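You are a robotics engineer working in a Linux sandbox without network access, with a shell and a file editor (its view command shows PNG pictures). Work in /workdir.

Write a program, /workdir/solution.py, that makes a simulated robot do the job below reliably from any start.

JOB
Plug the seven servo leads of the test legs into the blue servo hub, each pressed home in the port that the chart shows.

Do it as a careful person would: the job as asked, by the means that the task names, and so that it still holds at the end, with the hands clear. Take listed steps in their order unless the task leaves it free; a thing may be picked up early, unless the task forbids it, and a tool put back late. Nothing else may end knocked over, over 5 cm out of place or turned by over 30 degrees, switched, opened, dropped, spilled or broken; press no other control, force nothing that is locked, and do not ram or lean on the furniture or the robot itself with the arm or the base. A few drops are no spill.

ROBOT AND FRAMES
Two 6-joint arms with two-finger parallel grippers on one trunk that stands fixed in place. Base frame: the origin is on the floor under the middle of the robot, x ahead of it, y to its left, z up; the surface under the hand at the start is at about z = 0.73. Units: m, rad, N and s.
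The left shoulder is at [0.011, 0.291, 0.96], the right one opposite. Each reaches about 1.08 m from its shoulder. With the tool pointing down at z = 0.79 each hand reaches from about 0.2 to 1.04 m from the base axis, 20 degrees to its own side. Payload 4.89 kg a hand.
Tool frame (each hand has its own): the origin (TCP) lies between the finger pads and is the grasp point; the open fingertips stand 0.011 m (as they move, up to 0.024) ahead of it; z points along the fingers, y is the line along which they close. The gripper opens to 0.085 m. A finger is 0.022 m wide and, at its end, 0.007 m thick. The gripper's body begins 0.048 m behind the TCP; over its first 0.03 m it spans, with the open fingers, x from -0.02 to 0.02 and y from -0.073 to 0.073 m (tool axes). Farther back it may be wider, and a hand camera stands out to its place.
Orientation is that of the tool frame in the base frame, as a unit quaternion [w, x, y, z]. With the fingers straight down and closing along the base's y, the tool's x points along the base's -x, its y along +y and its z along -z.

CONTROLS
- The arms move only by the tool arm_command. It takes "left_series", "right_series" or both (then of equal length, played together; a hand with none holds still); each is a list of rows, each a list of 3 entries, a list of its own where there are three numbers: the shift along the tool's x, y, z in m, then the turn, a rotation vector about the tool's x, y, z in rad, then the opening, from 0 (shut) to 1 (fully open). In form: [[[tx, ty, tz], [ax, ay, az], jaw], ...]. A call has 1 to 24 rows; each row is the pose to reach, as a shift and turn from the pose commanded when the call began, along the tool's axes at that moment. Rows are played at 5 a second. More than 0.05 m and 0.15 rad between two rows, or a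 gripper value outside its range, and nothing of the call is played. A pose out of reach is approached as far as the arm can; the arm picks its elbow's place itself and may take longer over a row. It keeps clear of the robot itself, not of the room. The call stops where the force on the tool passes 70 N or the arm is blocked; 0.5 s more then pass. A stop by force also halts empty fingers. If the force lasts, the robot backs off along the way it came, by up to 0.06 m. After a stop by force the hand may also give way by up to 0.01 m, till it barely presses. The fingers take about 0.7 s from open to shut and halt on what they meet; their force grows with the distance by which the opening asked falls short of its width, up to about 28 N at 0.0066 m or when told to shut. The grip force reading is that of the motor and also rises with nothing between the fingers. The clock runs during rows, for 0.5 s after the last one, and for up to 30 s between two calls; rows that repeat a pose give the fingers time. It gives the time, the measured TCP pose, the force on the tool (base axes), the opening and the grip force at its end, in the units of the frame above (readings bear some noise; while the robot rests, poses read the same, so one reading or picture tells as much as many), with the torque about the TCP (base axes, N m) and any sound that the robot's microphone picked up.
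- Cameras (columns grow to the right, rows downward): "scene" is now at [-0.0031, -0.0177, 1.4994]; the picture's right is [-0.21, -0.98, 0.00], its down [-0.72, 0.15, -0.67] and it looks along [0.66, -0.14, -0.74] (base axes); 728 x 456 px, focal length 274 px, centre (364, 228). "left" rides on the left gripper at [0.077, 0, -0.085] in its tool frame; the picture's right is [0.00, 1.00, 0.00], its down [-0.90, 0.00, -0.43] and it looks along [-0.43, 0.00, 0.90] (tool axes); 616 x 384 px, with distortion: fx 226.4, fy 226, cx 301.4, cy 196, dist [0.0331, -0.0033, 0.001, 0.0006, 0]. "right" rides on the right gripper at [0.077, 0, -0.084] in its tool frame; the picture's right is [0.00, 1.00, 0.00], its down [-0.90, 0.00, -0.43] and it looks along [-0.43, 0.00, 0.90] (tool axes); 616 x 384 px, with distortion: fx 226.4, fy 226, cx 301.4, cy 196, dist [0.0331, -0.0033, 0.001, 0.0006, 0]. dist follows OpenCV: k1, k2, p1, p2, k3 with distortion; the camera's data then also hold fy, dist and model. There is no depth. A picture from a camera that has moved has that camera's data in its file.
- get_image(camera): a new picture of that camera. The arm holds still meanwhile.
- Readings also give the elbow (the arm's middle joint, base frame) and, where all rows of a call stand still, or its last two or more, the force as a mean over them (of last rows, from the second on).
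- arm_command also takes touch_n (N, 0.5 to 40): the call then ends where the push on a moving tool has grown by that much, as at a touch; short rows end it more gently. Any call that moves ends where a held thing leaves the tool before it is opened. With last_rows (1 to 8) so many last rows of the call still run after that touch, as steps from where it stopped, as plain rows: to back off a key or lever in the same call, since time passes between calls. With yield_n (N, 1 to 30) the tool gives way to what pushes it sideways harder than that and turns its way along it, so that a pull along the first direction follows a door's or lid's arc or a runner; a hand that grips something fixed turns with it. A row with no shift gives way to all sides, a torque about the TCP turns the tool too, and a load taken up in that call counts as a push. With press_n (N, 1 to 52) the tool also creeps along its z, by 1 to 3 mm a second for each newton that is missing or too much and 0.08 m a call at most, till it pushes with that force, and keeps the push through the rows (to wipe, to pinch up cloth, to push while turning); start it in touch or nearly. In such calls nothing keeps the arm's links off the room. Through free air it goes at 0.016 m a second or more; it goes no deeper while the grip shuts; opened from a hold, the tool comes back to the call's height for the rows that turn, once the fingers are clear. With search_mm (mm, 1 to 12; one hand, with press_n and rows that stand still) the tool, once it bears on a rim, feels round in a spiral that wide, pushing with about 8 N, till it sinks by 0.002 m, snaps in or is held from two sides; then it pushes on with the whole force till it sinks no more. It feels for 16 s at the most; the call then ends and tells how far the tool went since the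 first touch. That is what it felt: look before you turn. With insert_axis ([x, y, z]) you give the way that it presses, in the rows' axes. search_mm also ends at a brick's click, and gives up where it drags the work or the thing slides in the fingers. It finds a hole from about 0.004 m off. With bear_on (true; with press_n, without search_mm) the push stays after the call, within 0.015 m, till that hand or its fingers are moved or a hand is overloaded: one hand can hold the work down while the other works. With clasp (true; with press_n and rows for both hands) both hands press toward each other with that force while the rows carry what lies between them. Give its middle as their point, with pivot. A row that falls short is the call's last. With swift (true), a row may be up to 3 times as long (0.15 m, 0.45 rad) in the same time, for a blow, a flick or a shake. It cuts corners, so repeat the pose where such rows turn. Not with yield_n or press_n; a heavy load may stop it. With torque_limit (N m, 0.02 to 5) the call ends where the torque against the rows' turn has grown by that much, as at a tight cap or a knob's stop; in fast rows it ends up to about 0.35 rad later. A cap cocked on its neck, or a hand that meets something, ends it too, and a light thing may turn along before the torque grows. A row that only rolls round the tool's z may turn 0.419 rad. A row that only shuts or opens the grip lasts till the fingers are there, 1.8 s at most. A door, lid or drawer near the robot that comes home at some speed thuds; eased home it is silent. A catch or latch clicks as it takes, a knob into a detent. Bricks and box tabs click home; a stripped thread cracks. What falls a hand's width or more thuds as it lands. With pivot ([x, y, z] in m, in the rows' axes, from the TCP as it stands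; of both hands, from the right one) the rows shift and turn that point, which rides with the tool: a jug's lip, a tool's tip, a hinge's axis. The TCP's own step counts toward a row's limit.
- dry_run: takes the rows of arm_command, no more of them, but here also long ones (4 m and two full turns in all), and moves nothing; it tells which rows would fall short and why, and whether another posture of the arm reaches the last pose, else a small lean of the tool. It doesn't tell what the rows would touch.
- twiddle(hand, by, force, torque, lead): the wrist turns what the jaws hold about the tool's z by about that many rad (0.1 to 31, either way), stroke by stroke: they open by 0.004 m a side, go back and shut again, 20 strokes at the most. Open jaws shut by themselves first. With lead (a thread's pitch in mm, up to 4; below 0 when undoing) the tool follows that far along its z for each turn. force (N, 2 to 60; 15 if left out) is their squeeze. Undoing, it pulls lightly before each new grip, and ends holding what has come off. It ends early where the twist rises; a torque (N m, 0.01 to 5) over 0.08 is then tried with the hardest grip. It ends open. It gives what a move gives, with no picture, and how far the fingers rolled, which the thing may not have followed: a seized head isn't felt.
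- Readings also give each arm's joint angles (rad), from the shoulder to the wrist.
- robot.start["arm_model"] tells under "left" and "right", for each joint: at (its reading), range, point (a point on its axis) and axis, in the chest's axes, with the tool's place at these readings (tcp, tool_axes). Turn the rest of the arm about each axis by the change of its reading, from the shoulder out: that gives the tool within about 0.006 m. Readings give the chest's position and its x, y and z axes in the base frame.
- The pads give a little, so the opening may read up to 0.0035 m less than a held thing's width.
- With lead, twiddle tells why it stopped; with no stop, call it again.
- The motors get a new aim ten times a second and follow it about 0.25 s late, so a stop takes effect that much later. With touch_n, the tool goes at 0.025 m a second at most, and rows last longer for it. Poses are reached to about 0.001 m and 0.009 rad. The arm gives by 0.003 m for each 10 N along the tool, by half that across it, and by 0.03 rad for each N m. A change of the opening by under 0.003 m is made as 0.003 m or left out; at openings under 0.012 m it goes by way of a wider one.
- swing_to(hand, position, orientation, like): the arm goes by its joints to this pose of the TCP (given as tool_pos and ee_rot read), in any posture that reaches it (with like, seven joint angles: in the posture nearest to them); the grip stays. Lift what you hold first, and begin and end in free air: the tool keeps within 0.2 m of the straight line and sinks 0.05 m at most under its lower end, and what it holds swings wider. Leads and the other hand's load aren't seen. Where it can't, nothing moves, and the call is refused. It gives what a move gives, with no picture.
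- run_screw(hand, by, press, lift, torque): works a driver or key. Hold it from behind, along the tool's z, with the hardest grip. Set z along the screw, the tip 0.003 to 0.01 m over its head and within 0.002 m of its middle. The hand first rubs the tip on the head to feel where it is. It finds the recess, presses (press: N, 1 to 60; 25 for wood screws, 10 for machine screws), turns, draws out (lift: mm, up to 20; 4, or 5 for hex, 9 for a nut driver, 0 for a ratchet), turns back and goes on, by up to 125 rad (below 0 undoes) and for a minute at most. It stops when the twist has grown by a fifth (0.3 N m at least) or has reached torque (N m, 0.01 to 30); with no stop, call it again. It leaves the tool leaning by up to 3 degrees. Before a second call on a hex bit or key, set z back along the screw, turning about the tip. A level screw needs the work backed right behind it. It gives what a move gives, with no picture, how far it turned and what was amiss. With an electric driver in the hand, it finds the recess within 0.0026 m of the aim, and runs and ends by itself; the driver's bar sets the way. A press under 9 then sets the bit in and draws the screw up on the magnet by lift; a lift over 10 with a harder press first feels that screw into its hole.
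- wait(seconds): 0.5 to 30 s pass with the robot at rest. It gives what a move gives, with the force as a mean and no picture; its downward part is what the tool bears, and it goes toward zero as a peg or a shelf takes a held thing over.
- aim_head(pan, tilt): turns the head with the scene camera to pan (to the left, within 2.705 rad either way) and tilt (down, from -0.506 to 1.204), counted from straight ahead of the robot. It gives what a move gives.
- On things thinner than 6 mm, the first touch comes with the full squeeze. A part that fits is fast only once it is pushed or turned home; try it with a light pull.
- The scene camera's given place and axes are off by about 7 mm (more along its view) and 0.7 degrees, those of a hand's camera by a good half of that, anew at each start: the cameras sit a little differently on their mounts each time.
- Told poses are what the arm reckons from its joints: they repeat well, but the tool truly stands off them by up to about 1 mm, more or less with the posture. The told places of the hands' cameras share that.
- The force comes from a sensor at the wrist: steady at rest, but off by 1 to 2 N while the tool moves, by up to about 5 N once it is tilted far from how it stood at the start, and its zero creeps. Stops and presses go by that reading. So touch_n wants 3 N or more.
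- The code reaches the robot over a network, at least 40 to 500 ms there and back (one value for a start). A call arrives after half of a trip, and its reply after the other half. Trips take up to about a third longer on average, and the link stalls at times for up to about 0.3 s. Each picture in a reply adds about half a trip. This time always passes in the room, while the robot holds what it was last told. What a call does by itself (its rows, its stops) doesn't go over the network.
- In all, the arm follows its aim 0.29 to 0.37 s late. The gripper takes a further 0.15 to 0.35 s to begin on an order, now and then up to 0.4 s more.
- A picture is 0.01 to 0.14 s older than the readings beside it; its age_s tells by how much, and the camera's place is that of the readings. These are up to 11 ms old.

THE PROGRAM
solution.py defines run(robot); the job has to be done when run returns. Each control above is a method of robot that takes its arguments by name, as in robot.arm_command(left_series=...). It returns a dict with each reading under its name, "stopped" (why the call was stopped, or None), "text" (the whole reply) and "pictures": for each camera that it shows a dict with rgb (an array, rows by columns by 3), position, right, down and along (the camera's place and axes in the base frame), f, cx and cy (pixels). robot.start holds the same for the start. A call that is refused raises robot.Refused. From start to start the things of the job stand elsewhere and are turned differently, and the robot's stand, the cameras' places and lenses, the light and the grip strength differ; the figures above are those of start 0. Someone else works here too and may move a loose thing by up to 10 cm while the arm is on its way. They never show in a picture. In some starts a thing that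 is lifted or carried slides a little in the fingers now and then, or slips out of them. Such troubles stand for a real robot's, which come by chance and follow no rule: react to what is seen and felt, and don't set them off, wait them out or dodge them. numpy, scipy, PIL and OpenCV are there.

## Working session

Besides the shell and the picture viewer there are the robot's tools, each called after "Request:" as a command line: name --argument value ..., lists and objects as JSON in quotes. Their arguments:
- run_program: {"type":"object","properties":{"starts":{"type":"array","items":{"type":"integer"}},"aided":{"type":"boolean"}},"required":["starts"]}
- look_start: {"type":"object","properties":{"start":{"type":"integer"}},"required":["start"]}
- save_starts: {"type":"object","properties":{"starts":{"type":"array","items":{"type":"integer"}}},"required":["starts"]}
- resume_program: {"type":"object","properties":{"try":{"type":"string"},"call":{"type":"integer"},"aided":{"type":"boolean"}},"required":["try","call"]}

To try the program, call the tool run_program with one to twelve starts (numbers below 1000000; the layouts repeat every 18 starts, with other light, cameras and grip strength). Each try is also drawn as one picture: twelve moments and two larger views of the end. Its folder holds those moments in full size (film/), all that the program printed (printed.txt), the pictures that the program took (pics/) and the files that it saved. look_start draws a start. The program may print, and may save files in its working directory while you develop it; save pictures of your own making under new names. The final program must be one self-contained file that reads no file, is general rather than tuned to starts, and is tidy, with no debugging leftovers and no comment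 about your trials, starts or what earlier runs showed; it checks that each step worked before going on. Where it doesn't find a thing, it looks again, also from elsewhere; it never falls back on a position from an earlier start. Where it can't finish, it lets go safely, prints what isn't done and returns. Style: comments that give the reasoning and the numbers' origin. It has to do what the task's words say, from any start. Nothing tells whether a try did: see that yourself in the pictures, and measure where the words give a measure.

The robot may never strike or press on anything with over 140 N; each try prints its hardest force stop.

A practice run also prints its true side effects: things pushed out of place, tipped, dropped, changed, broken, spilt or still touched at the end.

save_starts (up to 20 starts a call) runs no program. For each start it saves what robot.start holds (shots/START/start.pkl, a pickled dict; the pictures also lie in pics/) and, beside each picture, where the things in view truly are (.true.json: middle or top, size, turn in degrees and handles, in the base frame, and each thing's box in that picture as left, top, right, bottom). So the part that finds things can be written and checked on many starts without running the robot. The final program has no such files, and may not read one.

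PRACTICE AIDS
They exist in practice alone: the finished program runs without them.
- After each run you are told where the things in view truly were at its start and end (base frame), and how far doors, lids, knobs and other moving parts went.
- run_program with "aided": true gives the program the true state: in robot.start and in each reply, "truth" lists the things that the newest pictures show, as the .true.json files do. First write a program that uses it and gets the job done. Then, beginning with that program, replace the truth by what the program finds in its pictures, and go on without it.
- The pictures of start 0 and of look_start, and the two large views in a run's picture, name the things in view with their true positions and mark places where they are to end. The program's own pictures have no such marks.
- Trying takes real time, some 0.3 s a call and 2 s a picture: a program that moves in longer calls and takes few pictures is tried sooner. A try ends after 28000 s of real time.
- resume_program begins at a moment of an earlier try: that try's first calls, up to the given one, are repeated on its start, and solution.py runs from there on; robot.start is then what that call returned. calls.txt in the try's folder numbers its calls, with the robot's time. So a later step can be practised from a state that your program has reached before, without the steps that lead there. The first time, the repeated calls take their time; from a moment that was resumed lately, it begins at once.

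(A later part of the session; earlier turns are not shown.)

```bash
cd /workdir && cat src/f_job.py
```

```text
# ---------------------------------------------------------------- the job

SAFE_HEIGHT = 0.23                  # over the table; the legs are 0.171 m tall
WRIST_YAW = np.radians(115)         # how far the wrist turns either way in all postures used here
OPENINGS = (30 * MM, 22 * MM)       # for coming down round a plug: with room, and in a tight place
CAGE = 19 * MM                      # loose round a plug, but too close for it to turn
LET_GO = 17.5 * MM                  # as wide as the fingers can open between two seated plugs
# The tool in the plug's frame. The hand leans 45 degrees along the plug, so one grip serves both
# on the table and at the socket. The fingers' lower corner is 1.2 mm over the table and 18.5 mm
# behind the shoulder, which keeps their other corner 3 mm off the hub when the plug is home.
CORNER = pose([-11 * MM, 0, FINGERTIP])
HOLD = pose([-4.3 * MM, 0, -18.5 * MM], turn([0, -np.pi / 4, 0])) @ np.linalg.inv(CORNER)
# A spot on the hub's top between a socket's frame and its numeral.
IN_FRONT = 14 * MM
# How the leaning arm yields, in N/m, downward and sideways.
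STIFFNESS, SIDE_STIFFNESS = 2.2 / MM, 6 / MM
# A nose that meets the socket's chamfer enters under 13 N; on the rim, more would only turn the plug
# in the pads. The catch takes about 15 N, and push fits 30 N at most.
RIM_PUSH, FULL_PUSH, HARD_PUSH = 13.0, 22.0, 29.0
# In the plate's frame, with 6 mm to spare: plate and feet, and the legs with their waist.
FEET_BOX = [-0.061, -0.087, 0], [0.061, 0.087, 0.02]
LEGS_BOX = [-0.041, -0.064, 0], [0.05, 0.064, 0.178]
# Places to look over, in the hub's frame: both sides, behind, in front, and the far corners.
LOOKOUTS = [(-0.02, 0.23), (0.08, 0.0), (-0.02, -0.23), (-0.04, 0.0), (0.12, 0.25), (0.12, -0.25)]


def raised(frame, height):
    return shifted(frame, UP * max(0.0, height - frame[2, 3]))


def column(tool):
    """The poses that the tool passes as it comes straight down."""
    return [shifted(tool, UP * rise) for rise in (0, 0.01, 0.025, 0.05, 0.08, 0.11, 0.14)]


def off_table(tool, opening, table):
    """The pose, raised as far as is needed to keep the fingers 1 mm over the table."""
    return shifted(tool, UP * max(0.0, table + MM - apply(tool, hand_points(opening))[:, 2].min()))


def rocked(start, end, opening, table):
    """Poses from one grip to another that turn about the fingers' lower corner, 2 mm over the table."""
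    way = [between(start @ CORNER, end @ CORNER, share) @ np.linalg.inv(CORNER) for share in np.linspace(0.1, 1, 10)]
    return [off_table(tool, opening, table + MM) for tool in way]


def over(port, ahead, height):
    """The pose of an upright plug this far in front of a socket, with its nose this high over the hub."""
    return port @ pose([ahead, 0, -NOSE - height])


class Job:
    def __init__(self, robot):
        self.left, self.right = self.arms = [Arm(robot, "left"), Arm(robot, "right")]
        self.hub = self.legs = None
        self.furniture = []
        self.ports = {}     # colour: socket index, from the chart
        self.seen = {}      # colour: where the loose plug was last seen
        self.rests = {}     # colour: where it first lay flat, with its lead at ease
        self.home = set()   # the colours that are plugged in
        self.proud = {}     # colour: how far it stands over home

    # ------------------------------------------------------------ getting about

    def local(self, point):
        return apply(np.linalg.inv(self.hub), point)

    def obstacles(self, but=None):
        """Boxes round all that the hand must not touch, except the plug that it is after."""
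        body = ([-THICK / 2, -WIDE / 2, -LONG - BOOT], [THICK / 2, WIDE / 2, NOSE])
        plugs = [self.left.port(self.ports[colour]) if colour in self.home else self.seen.get(colour)
                 for colour in self.ports if colour != but]
        return self.furniture + [box(plug, *body) for plug in plugs if plug is not None]

    def room(self, tools, opening, but=None):
        return clearance(tools, hand_points(opening), self.obstacles(but)).min()

    def flight(self, arm, goal):
        """The way to a goal over everything on the table, the arches of the leads too."""
        start, end = (raised(each, TABLE_Z + SAFE_HEIGHT) for each in (arm.aim, goal))
        # The wrist cannot turn all the way round, so a wide turn goes by the straight-ahead pose.
        middle = [pose((start[:3, 3] + end[:3, 3]) / 2, facing(0, 0))] if gap(start, end)[1] > 2 else []
        return [start, *middle, end, goal]

    def park(self, arm):
        rest = pose([0.48, arm.side * 0.40, 1.02], facing(0, 0))
        if gap(arm.aim, rest)[0] > 0.02:
            arm.move(*self.flight(arm, rest))

    def take_over(self, arm):
        self.park(self.right if arm is self.left else self.left)

    def fly(self, arm, goal):
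        self.take_over(arm)
        arm.move(*self.flight(arm, goal))

    def can_fly(self, arm, *goals):
        self.take_over(arm)
        return arm.reaches(*self.flight(arm, goals[0]), *goals[1:])

    def nearer_first(self, point):
        return self.arms if self.local(point)[1] > 0 else self.arms[::-1]

    # ------------------------------------------------------------ getting to know the bench

    def meet_hub(self, arm):
        """Find the hub and calibrate this arm's camera on it; gives the pictures."""
        for x, y in ((0.52, arm.side * 0.08), (0.45, -arm.side * 0.1), (0.62, arm.side * 0.25), (0.62, 0)):
            self.fly(arm, pose([x, y, 1.02], facing(0, 0)))
            views = [arm.look()]
            hub = find_hub(views[0])[1]
            if len(see_ports(views[0], hub, 9 * MM)) < 3:
                continue
            # Leans and a yaw make the mount's error and the hub's place show differently.
            for x, z, yaw, leans in ((0, 0.11, 0, (-40, -25, -15)), (0.02, 0.06, 0, (-5, 5)),
                                     (0, 0.07, -arm.side * 50, (5, 15)), (-0.01, 0.09, 0, (40,))):
                goals = (hub @ pose([x, 0, z], facing(*np.radians([yaw, lean]))) for lean in leans)
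                goal = next((each for each in goals if arm.reaches(shifted(each, [0.01, 0, 0]))), None)
                if goal is not None:
                    arm.move(goal)
                    views.append(arm.look())
            hub, count, miss = calibrate(views, hub)
            if count >= 18 and miss < 0.4:
                arm.hub = hub
                return views
            arm.mount[:] = 0
        raise Mishap("the hub is not to be seen")

    def meet_legs(self, arm, views):
        for y in (0.1, -0.1, None):
            score, self.legs = find_legs(views, self.hub)
            if score > 0.2:
                self.furniture += [box(self.legs, *FEET_BOX), box(self.legs, *LEGS_BOX)]
                return
            if y is not None:
                self.fly(arm, self.hub @ pose([0.05, y, 0.2], facing(0, 0.2)))
                views = [arm.look()]
        raise Mishap("the legs are not to be seen")

    def meet_chart(self, numerals):
        """Look along the back of the table till the chart can be read."""
        for x, y in ((0.04, 0.28), (0.0, 0.38), (0.02, 0.15), (0.04, -0.28), (0.0, -0.1), (-0.05, 0.28)):
            arm = self.left if y > 0 else self.right
            self.fly(arm, self.hub @ pose([x, y, 0.24], facing(0, np.radians(38))))
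            view = arm.look()
            score, chart = find_chart(view, apply(self.hub, [0.3, y, 0]), arm.table)
            self.ports = score > 0.6 and read_chart(view, chart, numerals) or {}
            if self.ports:
                # The board, with 15 mm to spare.
                self.furniture.append(box(chart, [-0.15, -0.195, -0.1], [0.08, 0.195, 0.015]))
                return
        raise Mishap("the chart cannot be read")

    def survey(self):
        for arm in self.arms:
            self.park(arm)
        self.meet_hub(self.right)
        views = self.meet_hub(self.left)
        self.hub = self.left.hub
        # The hub with 1.5 mm to spare, and the tabs that it is screwed down by.
        self.furniture = [box(self.hub, [-HUB_FRONT - 1.5 * MM, -HUB_HALF - 1.5 * MM, -HUB_HEIGHT],
                              [HUB_BACK + 1.5 * MM, HUB_HALF + 1.5 * MM, 1.5 * MM]),
                          box(self.hub, [-0.018, -0.128, -HUB_HEIGHT], [0.012, 0.128, 6 * MM - HUB_HEIGHT])]
        self.meet_legs(self.left, views)
        self.meet_chart(hub_numerals(views, self.hub))
        for x, y in LOOKOUTS:
            if len(self.seen) < len(self.ports):
                middle = apply(self.hub, [x, y, 0])
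                arm, views = self.look_down(middle)
                for colour in self.ports:
                    if colour not in self.seen:
                        score, plug = find_lying(views, colour, arm.hub, middle, (0.1, 0.18))
                        if score > FAIR_FIT:
                            self.seen[colour] = self.rests[colour] = plug

    def hemmed_in(self, frame):
        """Whether a plug or a hand is between hub and legs."""
        x, y, _ = self.local(frame[:3, 3])
        return x > HUB_BACK and abs(y) < HUB_HALF

    def order(self):
        """First what lies between hub and legs, before other leads arch over it. Then side by side,
        the plug that passes most sockets first, so that none is carried under a lead."""
        def rank(colour):
            if colour not in self.seen or self.hemmed_in(self.seen[colour]):
                return 0, 0
            return (1, self.ports[colour]) if self.local(self.seen[colour][:3, 3])[1] < 0 else (2, -self.ports[colour])

        return sorted(self.ports, key=rank)

    # ------------------------------------------------------------ finding a plug

    def look_down(self, middle, yaw=0.0):
        """Two pictures of a place, 8 cm apart; gives the arm that took them too."""
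        for arm in self.nearer_first(middle):
            for height in (0.15, 0.18, 0.21, SAFE_HEIGHT):
                centre = pose([middle[0], middle[1], arm.table + height], facing(yaw, 0))
                goals = [centre @ pose([-0.01, way * arm.side * 0.04, 0]) for way in (-1, 1)]
                if self.room(column(goals[0]) + column(goals[1]), OPENINGS[0]) > 0.01:
                    break
            if self.can_fly(arm, *goals):
                arm.jaw = OPENINGS[0] / FULL_OPEN
                self.fly(arm, goals[0])
                first = arm.look()
                arm.move(goals[1])
                return arm, [first, arm.look()]
        raise Mishap("a place to look from is out of reach")

    def locate(self, colour):
        """The plug's pose, seen from right above: where it last was, else anywhere round the hub."""
        places = [apply(self.hub, [x, y, 0]) for x, y in LOOKOUTS]
        if colour in self.seen:
            last = centre_of(self.seen[colour])
            places = [last] + sorted(places, key=lambda place: np.linalg.norm(place[:2] - last[:2]))
        best, found = POOR_FIT, None
        # A second round, with the hand turned, looks past what hid the plug in the first.
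        for yaw, middle in product((0.0, 1.0), places):
            yaw *= -np.sign(self.local(middle)[1])
            arm, views = self.look_down(middle, yaw)
            score, plug = find_plug(views, colour, arm.hub, middle, (0.1, 0.16))
            if score > POOR_FIT and np.linalg.norm((centre_of(plug) - middle)[:2]) > 0.05:
                arm, views = self.look_down(centre_of(plug), yaw)
                score, plug = find_plug(views, colour, arm.hub, centre_of(plug), (0.05, 0.05))
            if score > best:
                best, found = score, plug
            if best > FAIR_FIT:
                break
        if found is not None:
            level = levelled(found, arm.table)
            if level is not None:
                found = level
                self.rests.setdefault(colour, level)
            self.seen[colour] = found
        return found

    # ------------------------------------------------------------ picking up and putting down

    def ready_grip(self, colour, plug, spare=0.0):
        """The widest opening with which the lying plug can be taken in the grip for the socket, or None."""
        if abs(yaw_of(plug)) < WRIST_YAW:
            for opening in OPENINGS:
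                if self.room(column(plug @ HOLD), opening, colour) > spare:
                    return opening
        return None

    def behind_first(self, plug):
        """The arms, first the one on whose side the wrist would be in the grip for the socket."""
        return self.nearer_first(apply(plug @ HOLD, [0, 0, -0.2]))

    def come_down(self, arm, colour, tool, opening):
        """Bring the open fingers to 15 mm over a grip, feeling the way where it is narrow."""
        arm.jaw = opening / FULL_OPEN
        narrow = self.room(column(tool)[3:], opening, colour) < 0.01
        self.fly(arm, shifted(tool, UP * (0.14 if narrow else 0.05)))
        if arm.feel(8, shifted(tool, UP * 0.015)) > 3 * MM:
            raise Mishap("something is in the hand's way")

    def close_on(self, arm, tool, widths):
        # A fingertip may land on a lead, which is 3 mm thick; the grip is still good then.
        if arm.feel(6, tool) > 4 * MM:
            raise Mishap("the fingers cannot get down beside it")
        arm.grip(0)
        if not widths[0] < arm.opening < widths[1]:
            raise Mishap(f"the fingers shut to {arm.opening / MM:.1f} mm")

    def pick(self, arm, colour, expected):
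        """Take the lying plug that the open fingers stand over; gives the tool's pose in the plug's frame."""
        # The plug may have been moved meanwhile, and the palm drags at its lead, mostly backward.
        # So the hand looks and follows until little is left to follow.
        plug = expected
        for _ in range(3):
            score, fit = find_between_fingers(arm.look(), colour, plug, arm.table)
            # White in the hand's shadow shows little more than its boot, a quarter of the score.
            if score < (0.25 if colour == "white" else FAIR_FIT):
                raise Mishap("it is no longer where it was")
            step = (centre_of(fit) - centre_of(plug)) @ plug[:3, 2]
            settled = abs(step) < 3.5 * MM and abs(pitch_of(fit) - pitch_of(plug)) < 0.2
            # Where the hand has no room to follow the plug's turn, the pads turn it back as they shut.
            yaws = [yaw_of(expected)] if self.hemmed_in(expected) else [yaw_of(fit), yaw_of(expected)]
            choices = (lying(centre_of(fit), yaw, arm.table, pitch_of(fit)) for yaw in yaws)
            plug = next((each for each in choices if self.room(each @ HOLD, arm.opening, colour) > -1.5 * MM), None)
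            if plug is None:
                raise Mishap("it has shifted into a tight place")
            self.seen[colour] = plug
            tool = off_table(plug @ HOLD, arm.opening, arm.table)
            arm.move(raised(tool, arm.aim[2, 3]), stride=5 * MM)
            if settled:
                break
< truncated lines 291-394 >
...e lead as it comes down, so the fingers stay close round the plug meanwhile.
        """
        arm.grip(CAGE)
        if arm.feel(10, *rocked(arm.aim, plug @ HOLD, CAGE, arm.table)) > 3 * MM:
            raise Mishap("the hand has no room to lean")

    def loose_grips(self, colour, plug, table):
        """(tool, opening) for taking the plug in any way from above, the most upright first."""
        across = min(plug[:3, 1], plug[:3, 0], key=lambda axis: abs(axis[2]))
        down = across * across[2] - UP
        down /= np.linalg.norm(down)
        tilts = [(lean, roll) for lean in (0, -20, 20, -40, 40) for roll in (0, -10, 10, -20, 20)]
        for lean, roll in sorted(tilts, key=lambda tilt: abs(tilt[0]) + 3 * abs(tilt[1])):
            for closing in (across, -across):
                axes = np.c_[np.cross(closing, down), closing, down] @ turn([0, np.radians(lean), 0])
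                tool = pose(centre_of(plug), axes @ turn([np.radians(roll), 0, 0])) @ pose([0, 0, 4 * MM - FINGERTIP])
                for opening in OPENINGS:
                    grip = off_table(tool, opening, table)
                    for grip in (shifted(grip, UP * rise) for rise in (0, 2 * MM, 4 * MM)):
                        if abs(yaw_of(grip)) < WRIST_YAW and self.room(column(grip), opening, colour) > 0:
                            yield grip, opening
                            break

    def lay_out(self, colour, plug, failures):
        """Take the plug in any grip and set it down in a flat, free place; gives the arm and that place."""
        table = self.left.table
        places = self.resting_places(colour, table)
        grips = list(islice(self.loose_grips(colour, plug, table), 24))
        if failures > 1:
            # What foils two grips in a row is likely to lie beside the plug: another grip, another place.
            places = [place for place in places if np.linalg.norm(centre_of(place) - centre_of(plug)) > 0.01]
            grips = grips[2 * failures - 2:] + grips[:2 * failures - 2]
        # A plug on its side cannot be laid flat, as the hand would lie on the table. Leaning by
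        # 45 degrees it is past its balance and falls flat, unless its lead twists it back: so either way in turn.
        for rolls in ((0, 180), (45, -135), (-45, 135)) if failures % 2 else ((0, 180), (-45, 135), (45, -135)):
            for (tool, opening), place, roll in product(grips, places, rolls):
                goal = place @ pose([0, 0, 0], turn([0, 0, np.radians(roll)]))
                end = shifted(goal @ np.linalg.inv(plug) @ tool, UP * 8 * MM)
                if (abs(yaw_of(end)) > WRIST_YAW or abs(yaw_of(end) - yaw_of(tool)) > 2.9 or end[2, 2] > -0.55
                        or apply(end, hand_points(WIDE))[:, 2].min() < table - 4 * MM
                        or self.room(column(end), opening, colour) < 0):
                    continue
                for arm in self.behind_first(place):
                    if self.can_fly(arm, tool, shifted(tool, UP * 0.05), end):
                        self.come_down(arm, colour, tool, opening)
                        self.close_on(arm, tool, (THICK - 3 * MM, WIDE + 6 * MM))
                        way = [shifted(plug, UP * 0.008), shifted(goal, UP * 0.008)]
                        if levelled(plug, table) is None or gap(plug, goal)[0] > 0.07:
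                            way = self.ascent(plug, plug[:3, :3]) + self.ascent(goal, goal[:3, :3])[::-1]
                        self.put_down(arm, colour, np.linalg.inv(plug) @ arm.pose, way, goal)
                        return arm, lying(centre_of(place), yaw_of(place), arm.table)
        raise Mishap("the fingers cannot get at it")

    def take(self, colour, plug, failures):
        """(arm, hold) with the plug in the grip for the socket, or None if it had first to be laid flat.

        The grip changes with the failures so far: wide, narrow, and by way of laying the plug out anew.
        """
        level = levelled(plug, self.left.table) is not None
        opening = level and not self.hemmed_in(plug) and failures % 3 < 2 and self.ready_grip(colour, plug)
        for arm in self.behind_first(plug) if opening else ():
            if self.can_fly(arm, shifted(plug @ HOLD, [0.01, 0, 0])):
                self.come_down(arm, colour, plug @ HOLD, OPENINGS[1] if failures % 3 else opening)
                return arm, self.pick(arm, colour, plug)
        arm, place = self.lay_out(colour, plug, failures)
        if level and arm.aim[:3, 1] @ place[:3, 1] > 0.9 and arm.reaches(place @ HOLD):
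            self.lean_over(arm, place)
            return arm, self.pick(arm, colour, place)
        return self.release(arm, colour)

    # ------------------------------------------------------------ plugging in

    def touch_hub(self, arm, port, hold):
        """Set the nose on the hub's top in front of the socket; gives the socket at the height felt."""
        goal = over(port, IN_FRONT, -2 * MM) @ hold
        idle = arm.force
        for _ in range(5):
            arm.bear(goal)
            # The force reads to within 2 N.
            if (arm.force - idle)[2] > 3.5:
                break
            goal = shifted(goal, -3 * MM * UP)
        return shifted(port, UP * (arm.pose[2, 3] - (over(port, IN_FRONT, 0) @ hold)[2, 3]))

    def push(self, arm, goal, rim):
        """Push down by growing steps, giving way to the socket's side force; True if the plug snaps in.

        The push is steered by position: a stop by force would back off and draw the plug out again.
        It grows with the depth under the rim: from 2 mm on, a finger may also rub on a neighbour.
        """
        idle, snapped, height = arm.force, False, np.inf
        for _ in range(12):
            arm.bear(goal)
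            force, sunk, height = arm.force - idle, height - arm.pose[2, 3], arm.pose[2, 3]
            snapped |= arm.heard("snap")
            stage = 1 if snapped else np.searchsorted([0.6 * MM, 2 * MM], rim - height)
            wanted = (RIM_PUSH, FULL_PUSH, HARD_PUSH)[stage]
            if force[2] > wanted - 3 and (snapped or sunk < 0.25 * MM):
                break
            give = np.clip(force[:2] / SIDE_STIFFNESS, -0.7 * MM, 0.7 * MM)
            goal = shifted(goal, [*give, -np.clip((wanted - force[2]) / STIFFNESS, 0, 4 * MM)])
        arm.bear(pose(arm.pose[:3, 3] + [0.3 * MM, 0, -0.5 * MM], arm.aim[:3, :3]))
        return snapped

    def seek(self, arm, port, hold):
        """Push at the socket, and beside it for as long as the nose meets the rim; True once it snaps in."""
        rim = (over(port, 0, 0) @ hold)[2, 3]
        # The camera cannot see how far the plug has swung toward or away from it, so misses are
        # followed up along that line. The socket's chamfer draws a plug in from 1.3 mm off.
        for miss in (0, 2, -2, 4, -4):
            # Under load the leaning arm slips forward, so it aims 0.5 mm short.
            ahead = (0.5 - miss) * MM
            arm.move(over(port, ahead, 2 * MM) @ hold, stride=5 * MM)
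            if self.push(arm, over(port, ahead, -3.5 * MM) @ hold, rim):
                return True
            entered = arm.pose[2, 3] < rim - 3 * MM
            arm.move(raised(arm.aim, rim + 2 * MM), stride=4 * MM)
            if entered:
                break
        return False

    def let_go(self, arm):
        """Open by no more than the neighbours allow, and draw the fingers off."""
        arm.grip(LET_GO)
        back = arm.aim @ pose([0, 0, -0.03])
        arm.move(back, shifted(back, [-0.02, 0, 0.03]), stride=0.012)

    def plug_in(self, arm, colour, hold):
        """Press the held plug home. Gives the hold as last seen if it would not go in, else None."""
        told = arm.port(self.ports[colour])
        for sweep, last in ((6 * MM, False), (11 * MM, True)):
            arm.move(over(told, IN_FRONT, 0.025) @ hold, stride=0.012)
            hold = self.regard(arm, colour, hold)
            arm.move(over(told, IN_FRONT, 3 * MM) @ hold, stride=0.008)
            port = self.touch_hub(arm, told, hold)
            # Slid forward, the plug has too little of the pads; slid back, the fingers would meet the hub.
            slide = (port @ hold)[2, 3] - (told @ HOLD)[2, 3]
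            if not -2.5 * MM < slide < 7 * MM:
                break
            # Skimming over the socket and past it, the nose shoves aside any lead that has sagged onto the hub.
            arm.move(over(port, IN_FRONT, 1.5 * MM) @ hold, over(port, -sweep, 1.5 * MM) @ hold, stride=5 * MM)
            if self.seek(arm, port, hold):
                hold = self.regard(arm, colour, hold, slides=[0])
                # The catch also takes with a lead squeezed under the shoulder, 2 mm short of home.
                if last or (arm.pose @ np.linalg.inv(hold))[2, 3] < port[2, 3] + 1.1 * MM:
                    return self.let_go(arm)
                print(f"{colour} plug: it stands proud; drawing it out again")
            arm.move(raised(arm.aim, (over(port, 0, 0.025) @ hold)[2, 3]), stride=4 * MM)
        return shifted(hold, [0, 0, told[2, 3] - port[2, 3]])

    def deliver(self, arm, colour, hold):
        """Carry the held plug to its socket; True once it is in. Else it is set down again, still held."""
        port = arm.port(self.ports[colour])
        lane = over(port, 0.02, 0.047)
        arm.ease(*[each @ hold for each in self.ascent(self.seen[colour], port[:3, :3]) + [lane]])
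        hold = self.plug_in(arm, colour, hold)
        if hold is None:
            self.home.add(colour)
            return True
        print(f"{colour} plug: it does not go in; laying it down for a new grip")
        place = (self.resting_places(colour, arm.table) + [self.seen[colour]])[0]
        self.put_down(arm, colour, hold, [lane] + self.ascent(place, port[:3, :3])[::-1], place)
        return False

    def connect(self, colour):
        """Take one plug from wherever it is to its socket."""
        failures, laid_out = 0, False
        for _ in range(6):
            try:
                plug = self.locate(colour)
                if plug is None:
                    return print(f"{colour} plug: it is not to be seen")
                taken = self.take(colour, plug, failures)
                if taken is None:
                    # Laying a plug out is a step forward, unless it has to be done twice running.
                    failures += laid_out or failures % 3 == 2
                    laid_out = True
                    continue
                laid_out, (arm, hold) = False, taken
                if self.deliver(arm, colour, hold):
                    return
                # Most often the plug has only slid in the pads, and a new grip on the spot will do.
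                self.lean_over(arm, self.seen[colour])
                if self.deliver(arm, colour, self.pick(arm, colour, self.seen[colour])):
                    return
                failures += 1
                self.release(arm, colour)
            except Mishap as why:
                print(f"{colour} plug: {why}")
                failures += 1
                self.free_hands(colour)

    def free_hands(self, colour):
        """After a mishap: set down what a hand still holds, open it and lift it clear."""
        for arm, _ in product(self.arms, range(3)):
            try:
                if arm.jaw == 0:
                    # The fingers get time to shut, if the plug is gone. It is looked for here first.
                    arm.grip(0)
                    self.seen[colour] = arm.pose @ np.linalg.inv(HOLD)
                    if arm.opening > 5 * MM and arm.pose[2, 3] > arm.table + 0.035:
                        arm.feel(4, shifted(arm.aim, UP * (arm.table + 0.025 - arm.aim[2, 3])))
                if arm.jaw == 0 or arm.aim[2, 3] < TABLE_Z + SAFE_HEIGHT - 0.01:
                    self.release(arm, colour)
            except Mishap as why:
                print(f"{arm.name} hand: {why}")

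    # ------------------------------------------------------------ checking

    def inspect(self):
        """{colour: height over home} of the plugs that still stand in their sockets, seen from low in front."""
        arm = self.left if self.left.aim[2, 3] < self.right.aim[2, 3] else self.right
        goals = [arm.hub @ pose([-0.055, way * arm.side * 0.04, 0.07], facing(0, np.radians(42))) for way in (1, -1)]
        self.fly(arm, goals[0])
        views = [arm.look()]
        arm.move(goals[1])
        views.append(arm.look())
        rises = {}
        for colour in self.home:
            port = arm.port(self.ports[colour])
            starts = [port @ pose([0, 0, -rise * MM]) for rise in range(0, 9, 2)]
            score, plug = climb(plug_score(views, colour), starts, [0, MM, 2 * MM, 0, 0, 0])
            # White hardly stands out from the table: there the hidden socket has to do.
            there = colour == "white" or score > 0.25 or shows(views, port, colour)
            if there and not vacant(views, arm.hub, self.ports[colour]):
                rises[colour] = plug[2, 3] - port[2, 3]
        return rises

    def press_again(self, colour, rise):
        """Take a plug that stands proud in its socket by the usual grip and press it home."""
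        arm = self.nearer_first(port_places(self.hub)[self.ports[colour]])[0]
        tool = shifted(arm.port(self.ports[colour]), UP * rise) @ HOLD
        try:
            arm.grip(CAGE)
            self.fly(arm, shifted(tool @ pose([0, 0, -0.03]), [-0.02, 0, 0.03]))
            arm.move(tool @ pose([0, 0, -0.03]))
            self.close_on(arm, tool, (WIDE - 1.5 * MM, WIDE + 1.5 * MM))
            self.push(arm, shifted(arm.aim, -2 * MM * UP), tool[2, 3] - rise + NOSE)
            self.let_go(arm)
        except Mishap as why:
            print(f"{colour} plug: {why}")
            self.free_hands(colour)

    def work(self):
        self.survey()
        order = self.order()
        for _ in range(4):
            for colour in order:
                if colour in self.proud:
                    self.press_again(colour, self.proud[colour])
                elif colour not in self.home:
                    self.connect(colour)
            rises = self.inspect()
            self.home = set(rises)
            # The pictures give the height to about 1 mm; a plug that is off its catch stands 3.5 mm high.
            self.proud = {colour: rise for colour, rise in rises.items() if rise > 2 * MM}
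            if len(self.home) == len(order) and not self.proud:
                return


def run(robot):
    job = Job(robot)
    try:
        job.work()
    except (Mishap, robot.Refused) as why:
        print(f"Cannot go on: {why}")
    for arm in job.arms:
        try:
            job.park(arm)
        except Mishap as why:
            print(f"{arm.name} hand: {why}")
    undone = [colour for colour in COLOURS if colour not in job.home or colour in job.proud]
    print(f"Not pressed home: {', '.join(undone)}" if undone else "All seven leads are plugged in.")
```

```bash
cd /workdir && sed -n 286,400p src/f_job.py
```

```text
            self.seen[colour] = plug
            tool = off_table(plug @ HOLD, arm.opening, arm.table)
            arm.move(raised(tool, arm.aim[2, 3]), stride=5 * MM)
            if settled:
                break
        self.close_on(arm, tool, (WIDE - 1.5 * MM, WIDE + 1.2 * MM))
        # The pads have turned the plug along them and pushed it to their middle.
        hold = np.linalg.inv(plug) @ arm.pose
        return pose([hold[0, 3], 0, hold[2, 3]], turn([0, rotvec(hold[:3, :3])[1], 0]))

    def regard(self, arm, colour, hold, slides=range(-12, 9, 4)):
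        """The hold as the hand's camera shows it, trying these slides (mm) along the plug.

        The camera faces the plug's broad side, so it sees such a slide, and the sideways offset
        between the true fingers and the arm's reckoning.
        """
        if abs(arm.opening - WIDE) > 2 * MM:
            raise Mishap("it has slipped in the fingers")
        starts = [arm.pose @ np.linalg.inv(hold) @ pose([0, 0, slide * MM]) for slide in slides]
        score, plug = climb(plug_score([arm.look()], colour), starts, [0, 1.5 * MM, 3 * MM, 0, 0, 0], 300)
        # Of an upright white plug only the boot counts, and that lies in shade.
        return np.linalg.inv(plug) @ arm.pose if score > 0.12 else hold

    def off_legs(self, frame):
        """The shift that takes a plug or a hand near the legs to 4 cm behind the sockets.

        Hands rise along it at a slant: going straight up, a finger's knuckle would scoop up the
        leads that hang from the legs.
        """
        return self.hub[:3, 0] * min(0.0, 0.04 - self.local(frame[:3, 3])[0])

    def ascent(self, plug, axes):
        """Plug poses from where it lies up to the lane in front of the sockets, where it has these axes.

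        In the lane the plug passes 25 mm over the seated ones, and its lead slides over theirs.
        """
        y = self.local(plug[:3, 3])[1]
        inward = (self.legs[:3, 3] - plug[:3, 3]) * [1, 1, 0]
        # Far from the legs the lead has no slack to spare.
        slack = 0.015 * inward / np.linalg.norm(inward) if abs(y) > HUB_HALF else np.zeros(3)
        clear = shifted(plug, UP * 0.045 + slack + self.off_legs(shifted(plug, slack)))
        return [shifted(plug, UP * 0.008 + slack / 4), clear,
                raised(clear, self.hub[2, 3] + (0.025 if abs(y) > HUB_HALF + 0.02 else 0.05)),
                pose(apply(self.hub, [-0.02, np.clip(y, -0.15, 0.15), 0.057]), axes)]

    def resting_places(self, colour, table):
        """Flat poses from which the plug can be taken for the socket, those most like its last one first."""
        y = self.local(self.seen[colour][:3, 3])[1]
        rest = self.rests.get(colour, lying(apply(self.hub, [0.04, np.copysign(0.17, y), 0]), 0, table))
        middle, legs = centre_of(rest), self.legs[:3, 3]
        # The lead is known to reach to where the plug lay, and to its socket.
        tether = 5 * MM + max(np.linalg.norm((each - legs)[:2])
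                              for each in (middle, port_places(self.hub)[self.ports[colour]]))

        def effort(shift):
            # Backing the plug up bunches its lead under the palm, so that counts threefold.
            return np.hypot(*shift) + 2 * max(0.0, -rest[:2, 2] @ shift)

        sizes = np.array([3, 6, 10, 14, 18, 22, 27, 32, 38, 48, 62, 80, 100, 120]) * MM
        shifts = np.array(sorted(product(np.r_[-sizes, 0, sizes], repeat=2), key=effort))
        shifts = shifts[np.linalg.norm(middle[:2] + shifts - legs[:2], axis=1) < tether]
        places, obstacles, hand = [], self.obstacles(colour), hand_points(OPENINGS[1])
        for swing in np.radians(np.arange(-270, 271, 7.5)):
            # The wrist keeps 0.2 rad in hand to follow a plug that turns as it is let go.
            if abs(yaw_of(rest) + swing) < WRIST_YAW - 0.2:
                plugs = np.tile(lying(middle, yaw_of(rest) + swing, table), (len(shifts), 1, 1))
                plugs[:, :2, 3] += shifts
                # 18 mm beside the body take an open finger, 22 mm beside the legs the leads that hang there.
                # A fifth of the hand's points is enough to sieve out most of the rest quickly.
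                sieve = ((clearance(plugs, BODY_FACES.reshape(-1, 3), obstacles) > 0.018)
                         & (clearance(plugs @ HOLD, hand, [box(self.legs, *LEGS_BOX)]) > 0.022)
                         & (clearance(plugs @ HOLD, hand[::5], obstacles) > 3 * MM))
                free = (k for k in np.flatnonzero(sieve) if self.ready_grip(colour, plugs[k], 3 * MM))
                # A turn counts as far as it moves the lead 5 cm behind the plug.
                places += [(effort(shifts[k]) + 0.05 * abs(swing), plugs[k]) for k in islice(free, 0, 31, 10)]
        return [plug for _, plug in sorted(places, key=lambda place: place[0])]

    def put_down(self, arm, colour, hold, way, plug):
        """Carry the plug along the way and set it on the table by feel."""
        # Where the fingers reach past the plug, it falls the last few millimetres.
        tool = off_table(plug @ hold, arm.opening, arm.table)
        arm.ease(*[each @ hold for each in way], shifted(tool, UP * 0.008))
        arm.feel(5, tool)
        self.seen[colour] = plug

    def release(self, arm, colour):
        """Open the hand, lift it clear and turn it upright."""
        if arm.jaw == 0:
            arm.grip(max(arm.opening + 8 * MM, LET_GO))
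        axes = facing(yaw_of(arm.aim), 0)
        way = [arm.aim @ pose([0, 0, -0.025])]
        # Between hub and legs a leaning hand lies on the plug's lead and under others. Drawn back
        # or lifted it would drag them along, so it first stands up where it is.
        if self.hemmed_in(arm.aim) and abs(arm.aim[2, 1]) < 0.2:
            upright = pose(apply(arm.aim @ CORNER, [0, 0, 0]) + 2 * MM * UP, axes) @ np.linalg.inv(CORNER)
            rock = rocked(arm.aim, upright, arm.opening, arm.table)
            if self.room(rock + column(rock[-1]), arm.opening, colour) > -1.5 * MM:
                way = rock + [shifted(rock[-1], UP * WIDE)]
        if self.hemmed_in(way[-1]):
            slant = shifted(way[-1], UP * 0.04 + self.off_legs(way[-1]))
            way += [slant] if self.room(column(slant), arm.opening, colour) > 0 else []
        # Upright, the arm reaches farthest; 4 cm under the safe height the palm is already over everything.
        top = raised(way[-1], TABLE_Z + SAFE_HEIGHT)
        arm.ease(*way, raised(way[-1], top[2, 3] - 0.04), pose(top[:3, 3], axes))

    def lean_over(self, arm, plug):
        """Change from any grip to the lean for the socket.

        The palm bends the lead as it comes down, so the fingers stay close round the plug meanwhile.
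        """
        arm.grip(CAGE)
        if arm.feel(10, *rocked(arm.aim, plug @ HOLD, CAGE, arm.table)) > 3 * MM:
            raise Mishap("the hand has no room to lean")

    def loose_grips(self, colour, plug, table):
```

```bash
cd /workdir && cat src/a_base.py src/e_arm.py
```

```text
"""Plug the seven servo leads into the hub ports that the chart shows.

Each hand's camera is first calibrated on the hub's sockets, and the chart is read. Every plug is
then found by fitting its shape to two pictures, taken in a leaning grip, stood upright over its
socket and pushed until it snaps in. A last look checks that all seven stand home.
"""
from itertools import islice, product

import cv2
import numpy as np
from scipy.optimize import least_squares
from scipy.spatial.transform import Rotation

MM = 0.001
UP = np.array([0.0, 0.0, 1.0])

# From the robot's description.
TABLE_Z = 0.73
FULL_OPEN = 85 * MM

# Sizes of the parts. Where the parts stand is always taken from the pictures.
HUB_HEIGHT = 30 * MM
HUB_FRONT, HUB_BACK, HUB_HALF = 36 * MM, 22 * MM, 108 * MM      # its top, from the middle socket
PITCH = 28 * MM                                                 # from socket to socket
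FRAME, HOLE = (16 * MM, 21 * MM), (7 * MM, 13 * MM)             # a socket: white frame, black hole
DIGIT_AHEAD = 25.5 * MM                                         # from a socket to its numeral
THICK, WIDE, LONG = 11 * MM, 15 * MM, 22 * MM                   # a plug's body
NOSE, BOOT = 8 * MM, 7 * MM                                     # its pale nose and its black boot
PLATE = (110 * MM, 168 * MM, 12 * MM)                           # the wooden plate under the legs
TILE, TILE_PITCH = (51.5 * MM, 39 * MM), 48.4 * MM              # the chart's numeral tiles
SWATCH_BELOW, SWATCH_HEIGHT = 51.5 * MM, 72 * MM                # a swatch: under its tile, over the table
CHART_LEAN = np.radians(30)
NUMERAL_SCALE = 2.15                                            # the chart's numerals against the hub's

# The parts' colours in white light.
COLOURS = {"red": (189, 57, 54), "orange": (174, 90, 36), "yellow": (147, 123, 27), "green": (66, 153, 81),
           "blue": (48, 84, 165), "purple": (99, 63, 138), "white": (200, 200, 200)}
TINTS = dict(COLOURS, wood=(150, 125, 85))

# Scores of a plug's fit. Clutter can match a plug's outline by about a third, a half-hidden or
# white plug by about half, and a coloured plug in plain view by three quarters or more.
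POOR_FIT, FAIR_FIT, SURE_FIT = 0.35, 0.45, 0.75


# ---------------------------------------------------------------- geometry

def turn(vector):
    return Rotation.from_rotvec(np.asarray(vector, float)).as_matrix()


def rotvec(matrix):
    return Rotation.from_matrix(matrix).as_rotvec()


def pose(position, rotation=None):
    out = np.eye(4)
    out[:3, 3] = position
    if rotation is not None:
        out[:3, :3] = rotation
    return out


def apply(frame, points):
    return np.asarray(points, float) @ frame[:3, :3].T + frame[:3, 3]


def shifted(frame, offset):
    return pose(frame[:3, 3] + offset, frame[:3, :3])


def nudged(frame, step):
    """The frame after a shift (step[:3]) and a turn (step[3:]) in its own axes."""
    return frame @ pose(step[:3], turn(step[3:6]))


def facing(yaw, lean):
    """Axes with z straight down, then swung away from the robot by lean, then yawed."""
    return turn([0, 0, yaw]) @ turn([0, -lean, 0]) @ np.diag([-1.0, 1.0, -1.0])


def yaw_of(frame):
    """The yaw that facing was given, read off the y axis."""
    return np.arctan2(-frame[0, 1], frame[1, 1])


def between(a, b, share):
    swing = turn(share * rotvec(a[:3, :3].T @ b[:3, :3]))
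    return pose(a[:3, 3] + share * (b[:3, 3] - a[:3, 3]), a[:3, :3] @ swing)


def gap(a, b):
    """Distance and angle between two poses."""
    return (np.linalg.norm(a[:3, 3] - b[:3, 3]),
            np.linalg.norm(rotvec(a[:3, :3].T @ b[:3, :3])))


# ---------------------------------------------------------------- pictures

class View:
    """A picture with its lens. Its pose is the told one, corrected by the mount's error."""

    def __init__(self, picture, mount):
        self.rgb = np.ascontiguousarray(picture["rgb"]).astype(np.float32)
        # The bare table fills most of the picture above the fingers: it sets the white balance.
        table = np.median(self.rgb[:220:3, ::3].reshape(-1, 3), 0) + 1
        self.rgb *= table.mean() / table
        self.memo = {}
        axes = np.array([picture["right"], picture["down"], picture["along"]], float).T
        self.told = pose(picture["position"], Rotation.from_matrix(axes).as_matrix())
        self.mount = mount
        self.focal = np.array([picture["f"], picture.get("fy", picture["f"])], float)
        self.centre = np.array([picture["cx"], picture["cy"]], float)
        self.dist = np.array(picture.get("dist", np.zeros(5)), float)

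    @property
    def pose(self):
        return nudged(self.told, self.mount)

    def project(self, points, camera=None):
        camera = self.pose if camera is None else camera
        local = (np.asarray(points, float) - camera[:3, 3]) @ camera[:3, :3]
        depth = np.maximum(local[..., 2], MM)
        # Far outside the picture the lens polynomial folds back; the clip keeps such points out.
        x, y = np.clip(local[..., 0] / depth, -2, 2), np.clip(local[..., 1] / depth, -2, 2)
        k1, k2, p1, p2, k3 = self.dist
        r = x * x + y * y
        gain = 1 + r * (k1 + r * (k2 + r * k3))
        return np.stack([x * gain + 2 * p1 * x * y + p2 * (r + 2 * x * x),
                         y * gain + p1 * (r + 2 * y * y) + 2 * p2 * x * y], -1) * self.focal + self.centre

    def rays(self, pixels):
        matrix = np.array([[self.focal[0], 0, self.centre[0]], [0, self.focal[1], self.centre[1]], [0, 0, 1]])
        flat = cv2.undistortPoints(np.asarray(pixels, float).reshape(-1, 1, 2), matrix, self.dist).reshape(-1, 2)
        return np.c_[flat, np.ones(len(flat))] @ self.pose[:3, :3].T

    def sample(self, pixels, image=None, how=cv2.INTER_CUBIC):
        pixels = np.asarray(pixels, np.float32)
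        image = self.rgb if image is None else image
        return cv2.remap(image, pixels[..., 0], pixels[..., 1], how, borderMode=cv2.BORDER_REPLICATE)

    def inside(self, pixels, margin=2):
        rows, columns = self.rgb.shape[:2]
        return ((pixels[..., 0] >= margin) & (pixels[..., 0] < columns - margin)
                & (pixels[..., 1] >= margin) & (pixels[..., 1] < rows - margin))

    def flatten(self, frame, half_x, half_y, step):
        """The frame's xy plane as a map (rows along x, columns along y), and the map's points."""
        x, y = grid(half_x, half_y, step)
        points = apply(frame, np.stack([x, y, 0 * x], -1))
        return self.sample(self.project(points)), points


def grid(half_x, half_y, step):
    rows, columns = int(round(half_x / step)), int(round(half_y / step))
    return np.meshgrid(np.arange(-rows, rows + 1) * step, np.arange(-columns, columns + 1) * step, indexing="ij")


def grey(rgb):
    return rgb.mean(-1).astype(np.float32)


def soft_box(x, y, half_x, half_y, step):
    """A rectangle on a grid, with edges that fade over one grid step."""
    return np.clip((half_x - abs(x)) / step + 0.5, 0, 1) * np.clip((half_y - abs(y)) / step + 0.5, 0, 1)


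def vertex(before, peak, after):
    """Where the parabola through three neighbouring samples peaks, in samples from the middle one."""
    return 0.5 * (before - after) / np.minimum(before - 2 * peak + after, -1e-9)


def match(image, pattern, floor):
    """Normalised correlation; floor is the contrast under which a patch counts as blank."""
    pattern = (pattern - pattern.mean()).astype(np.float32)
    image = (image - image.mean()).astype(np.float32)
    ones = np.ones_like(pattern) / pattern.size
    mean = cv2.matchTemplate(image, ones, cv2.TM_CCORR)
    variance = np.maximum(cv2.matchTemplate(image * image, ones, cv2.TM_CCORR) - mean * mean, 0)
    return (cv2.matchTemplate(image, pattern, cv2.TM_CCORR)
            / (pattern.size * pattern.std() * np.sqrt(variance + floor * floor)))



# ---------------------------------------------------------------- the arms

class Mishap(Exception):
    """A step did not work; the text says how."""


class Stopped(Mishap):
    """The robot ended a move early: at a touch, or because the held thing was gone."""


# Half the hand's outline from the fingertips back: z, inner y, outer y, half x. The sizes are the
# robot's stated ones, filled in from its pictures. The fingers' y counts from the pads.
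FINGER_OUTLINE = np.array([[23.5, 0, 7, 11], [12, 0, 12, 11], [-14, 0, 15, 13.5], [-27, 0, 31, 13.5]]) * MM
PALM_OUTLINE = np.array([[-62, 0, 68, 20], [-80, 0, 66, 38], [-140, 0, 50, 45], [-300, 0, 60, 60]]) * MM
FINGERTIP = FINGER_OUTLINE[0, 0]
CAMERA_PLACE, CAMERA_HALF = np.array([77, 0, -85]) * MM, 25 * MM
# The force that tells of a caught lead: twice what tilting and moving can add to the reading.
SNAG = 14.0


def hand_points(opening):
    """Points on the hand's surface in the tool frame."""
    outline = np.vstack([FINGER_OUTLINE + [0, opening / 2, opening / 2, 0], PALM_OUTLINE])
    rows = np.concatenate([np.linspace(a, b, 4, endpoint=False) for a, b in zip(outline, outline[1:])])
    points = [[sx * half, sy * y, z] for z, inner, outer, half in rows
              for sx in (-1, 0, 1) for sy in (-1, 1) for y in (inner, (inner + outer) / 2, outer)]
    corners = [[x, y, z] for x in (-1, 1) for y in (-1, 1) for z in (-1, 1)]
    return np.vstack([points, CAMERA_PLACE + CAMERA_HALF * np.array(corners)])


def box(frame, low, high):
    """An obstacle: the frame of its middle, and its half size."""
    low, high = np.array(low, float), np.array(high, float)
    return frame @ pose((low + high) / 2), (high - low) / 2


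def clearance(poses, points, boxes):
    """For each pose, how far the points that ride on it stay outside all the boxes."""
    poses, points = np.reshape(poses, (-1, 4, 4)), np.vstack([np.transpose(points), np.ones(len(points))])
    return np.min([(abs(np.linalg.inv(frame)[:3] @ poses @ points) - half[:, None]).max(1).min(1)
                   for frame, half in boxes], 0)


class Arm:
    """One arm with its camera, moved by absolute poses."""

    def __init__(self, robot, name):
        self.robot, self.name = robot, name
        self.side = 1 if name == "left" else -1
        self.mount = np.zeros(6)
        self.hub = None
        self.reply = robot.start
        self.aim = self.pose
        self.jaw = min(1.0, self.opening / FULL_OPEN)

    def reading(self, what):
        return self.reply[f"{self.name}_{what}"]

    @property
    def pose(self):
        w, x, y, z = self.reading("ee_rot")
        return pose(self.reading("tool_pos"), Rotation.from_quat([x, y, z, w]).as_matrix())

    @property
    def opening(self):
        return self.reading("opening")

    @property
    def force(self):
        return np.array(self.reading("wrist_force"))

    @property
    def table(self):
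        return table_of(self.hub)

    def port(self, index):
        """The pose of a plug that is home in this socket."""
        return pose(port_places(self.hub)[index], self.hub[:3, :3] @ facing(0, 0))

    def heard(self, sound):
        return sound in str(self.reply.get("heard"))

    def look(self):
        return View(self.robot.get_image(camera=self.name)["pictures"][self.name], self.mount)

    def rows(self, poses):
        steps = [np.linalg.inv(self.aim) @ each for each in poses]
        return {f"{self.name}_series": [[step[:3, 3].tolist(), rotvec(step[:3, :3]).tolist(), self.jaw]
                                        for step in steps]}

    def steps(self, goals, stride):
        """Poses a row apart on the straight lines through the goals. A row may go 0.05 m and 0.15 rad."""
        poses, last = [], self.aim
        for goal in goals:
            distance, angle = gap(last, goal)
            count = int(np.ceil(max(distance / stride, angle / 0.12, 1e-6)))
            poses += [between(last, goal, (k + 1) / count) for k in range(count)]
            last = goal
        return poses

    def reaches(self, *goals):
        try:
            return "fall short" not in self.robot.dry_run(**self.rows(goals))["text"]
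        except self.robot.Refused:
            return False

    def play(self, poses, **options):
        """One call. Rows count from the commanded pose, which a stop resets to the measured one."""
        try:
            self.reply = self.robot.arm_command(**self.rows(poses), **options)
        except self.robot.Refused as why:
            raise Mishap(f"a move is refused: {why}")
        if self.reply["stopped"]:
            self.aim = self.pose
            raise Stopped(self.reply["stopped"])
        self.aim = poses[-1]

    def move(self, *goals, stride=40 * MM, **options):
        """Go through the goals in free air."""
        poses = self.steps(goals, stride)
        for first in range(0, len(poses), 23):
            part = poses[first:first + 23]
            # The arm trails its aim by up to 0.37 s: a still row lets it settle.
            self.play(part + part[-1:], **options)
            distance, angle = gap(self.pose, self.aim)
            # The commanded pose is never told. Readings scatter round it by joint friction, so
            # half of a small difference is taken over, and all of a large one.
            self.aim = between(self.aim, self.pose, 0.5 if distance < 1.5 * MM else 1.0)
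            if distance > 12 * MM or angle > 0.06:
                raise Mishap("a pose is out of reach")

    def feel(self, force, *goals):
        """Go gently through the goals or to a touch; gives how far short of the last the tool stands."""
        try:
            self.move(*goals, stride=5 * MM, touch_n=force)
        except Stopped:
            pass
        return gap(self.pose, goals[-1])[0]

    def ease(self, *goals):
        """Go through the goals where a lead may catch on the hand. If one does, go back the same way."""
        poses, opening = [self.aim] + self.steps(goals, 25 * MM), self.opening
        try:
            self.move(*poses[1:], touch_n=SNAG)
        except Stopped:
            # Fingers that have shut farther have lost the plug: there is nothing to undo then.
            if self.opening > opening - 2 * MM:
                passed = np.argmin([np.dot(gap(self.pose, each), (1, 0.05)) for each in poses])
                self.move(*poses[passed::-1], touch_n=SNAG)
            raise

    def bear(self, goal):
        """Command a pose that contact may keep the tool from reaching; the arm acts as a spring."""
        self.play(self.steps([goal], 1.5 * MM) + [goal] * 2)

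    def grip(self, width):
        self.jaw = width / FULL_OPEN
        self.play([self.aim])
```

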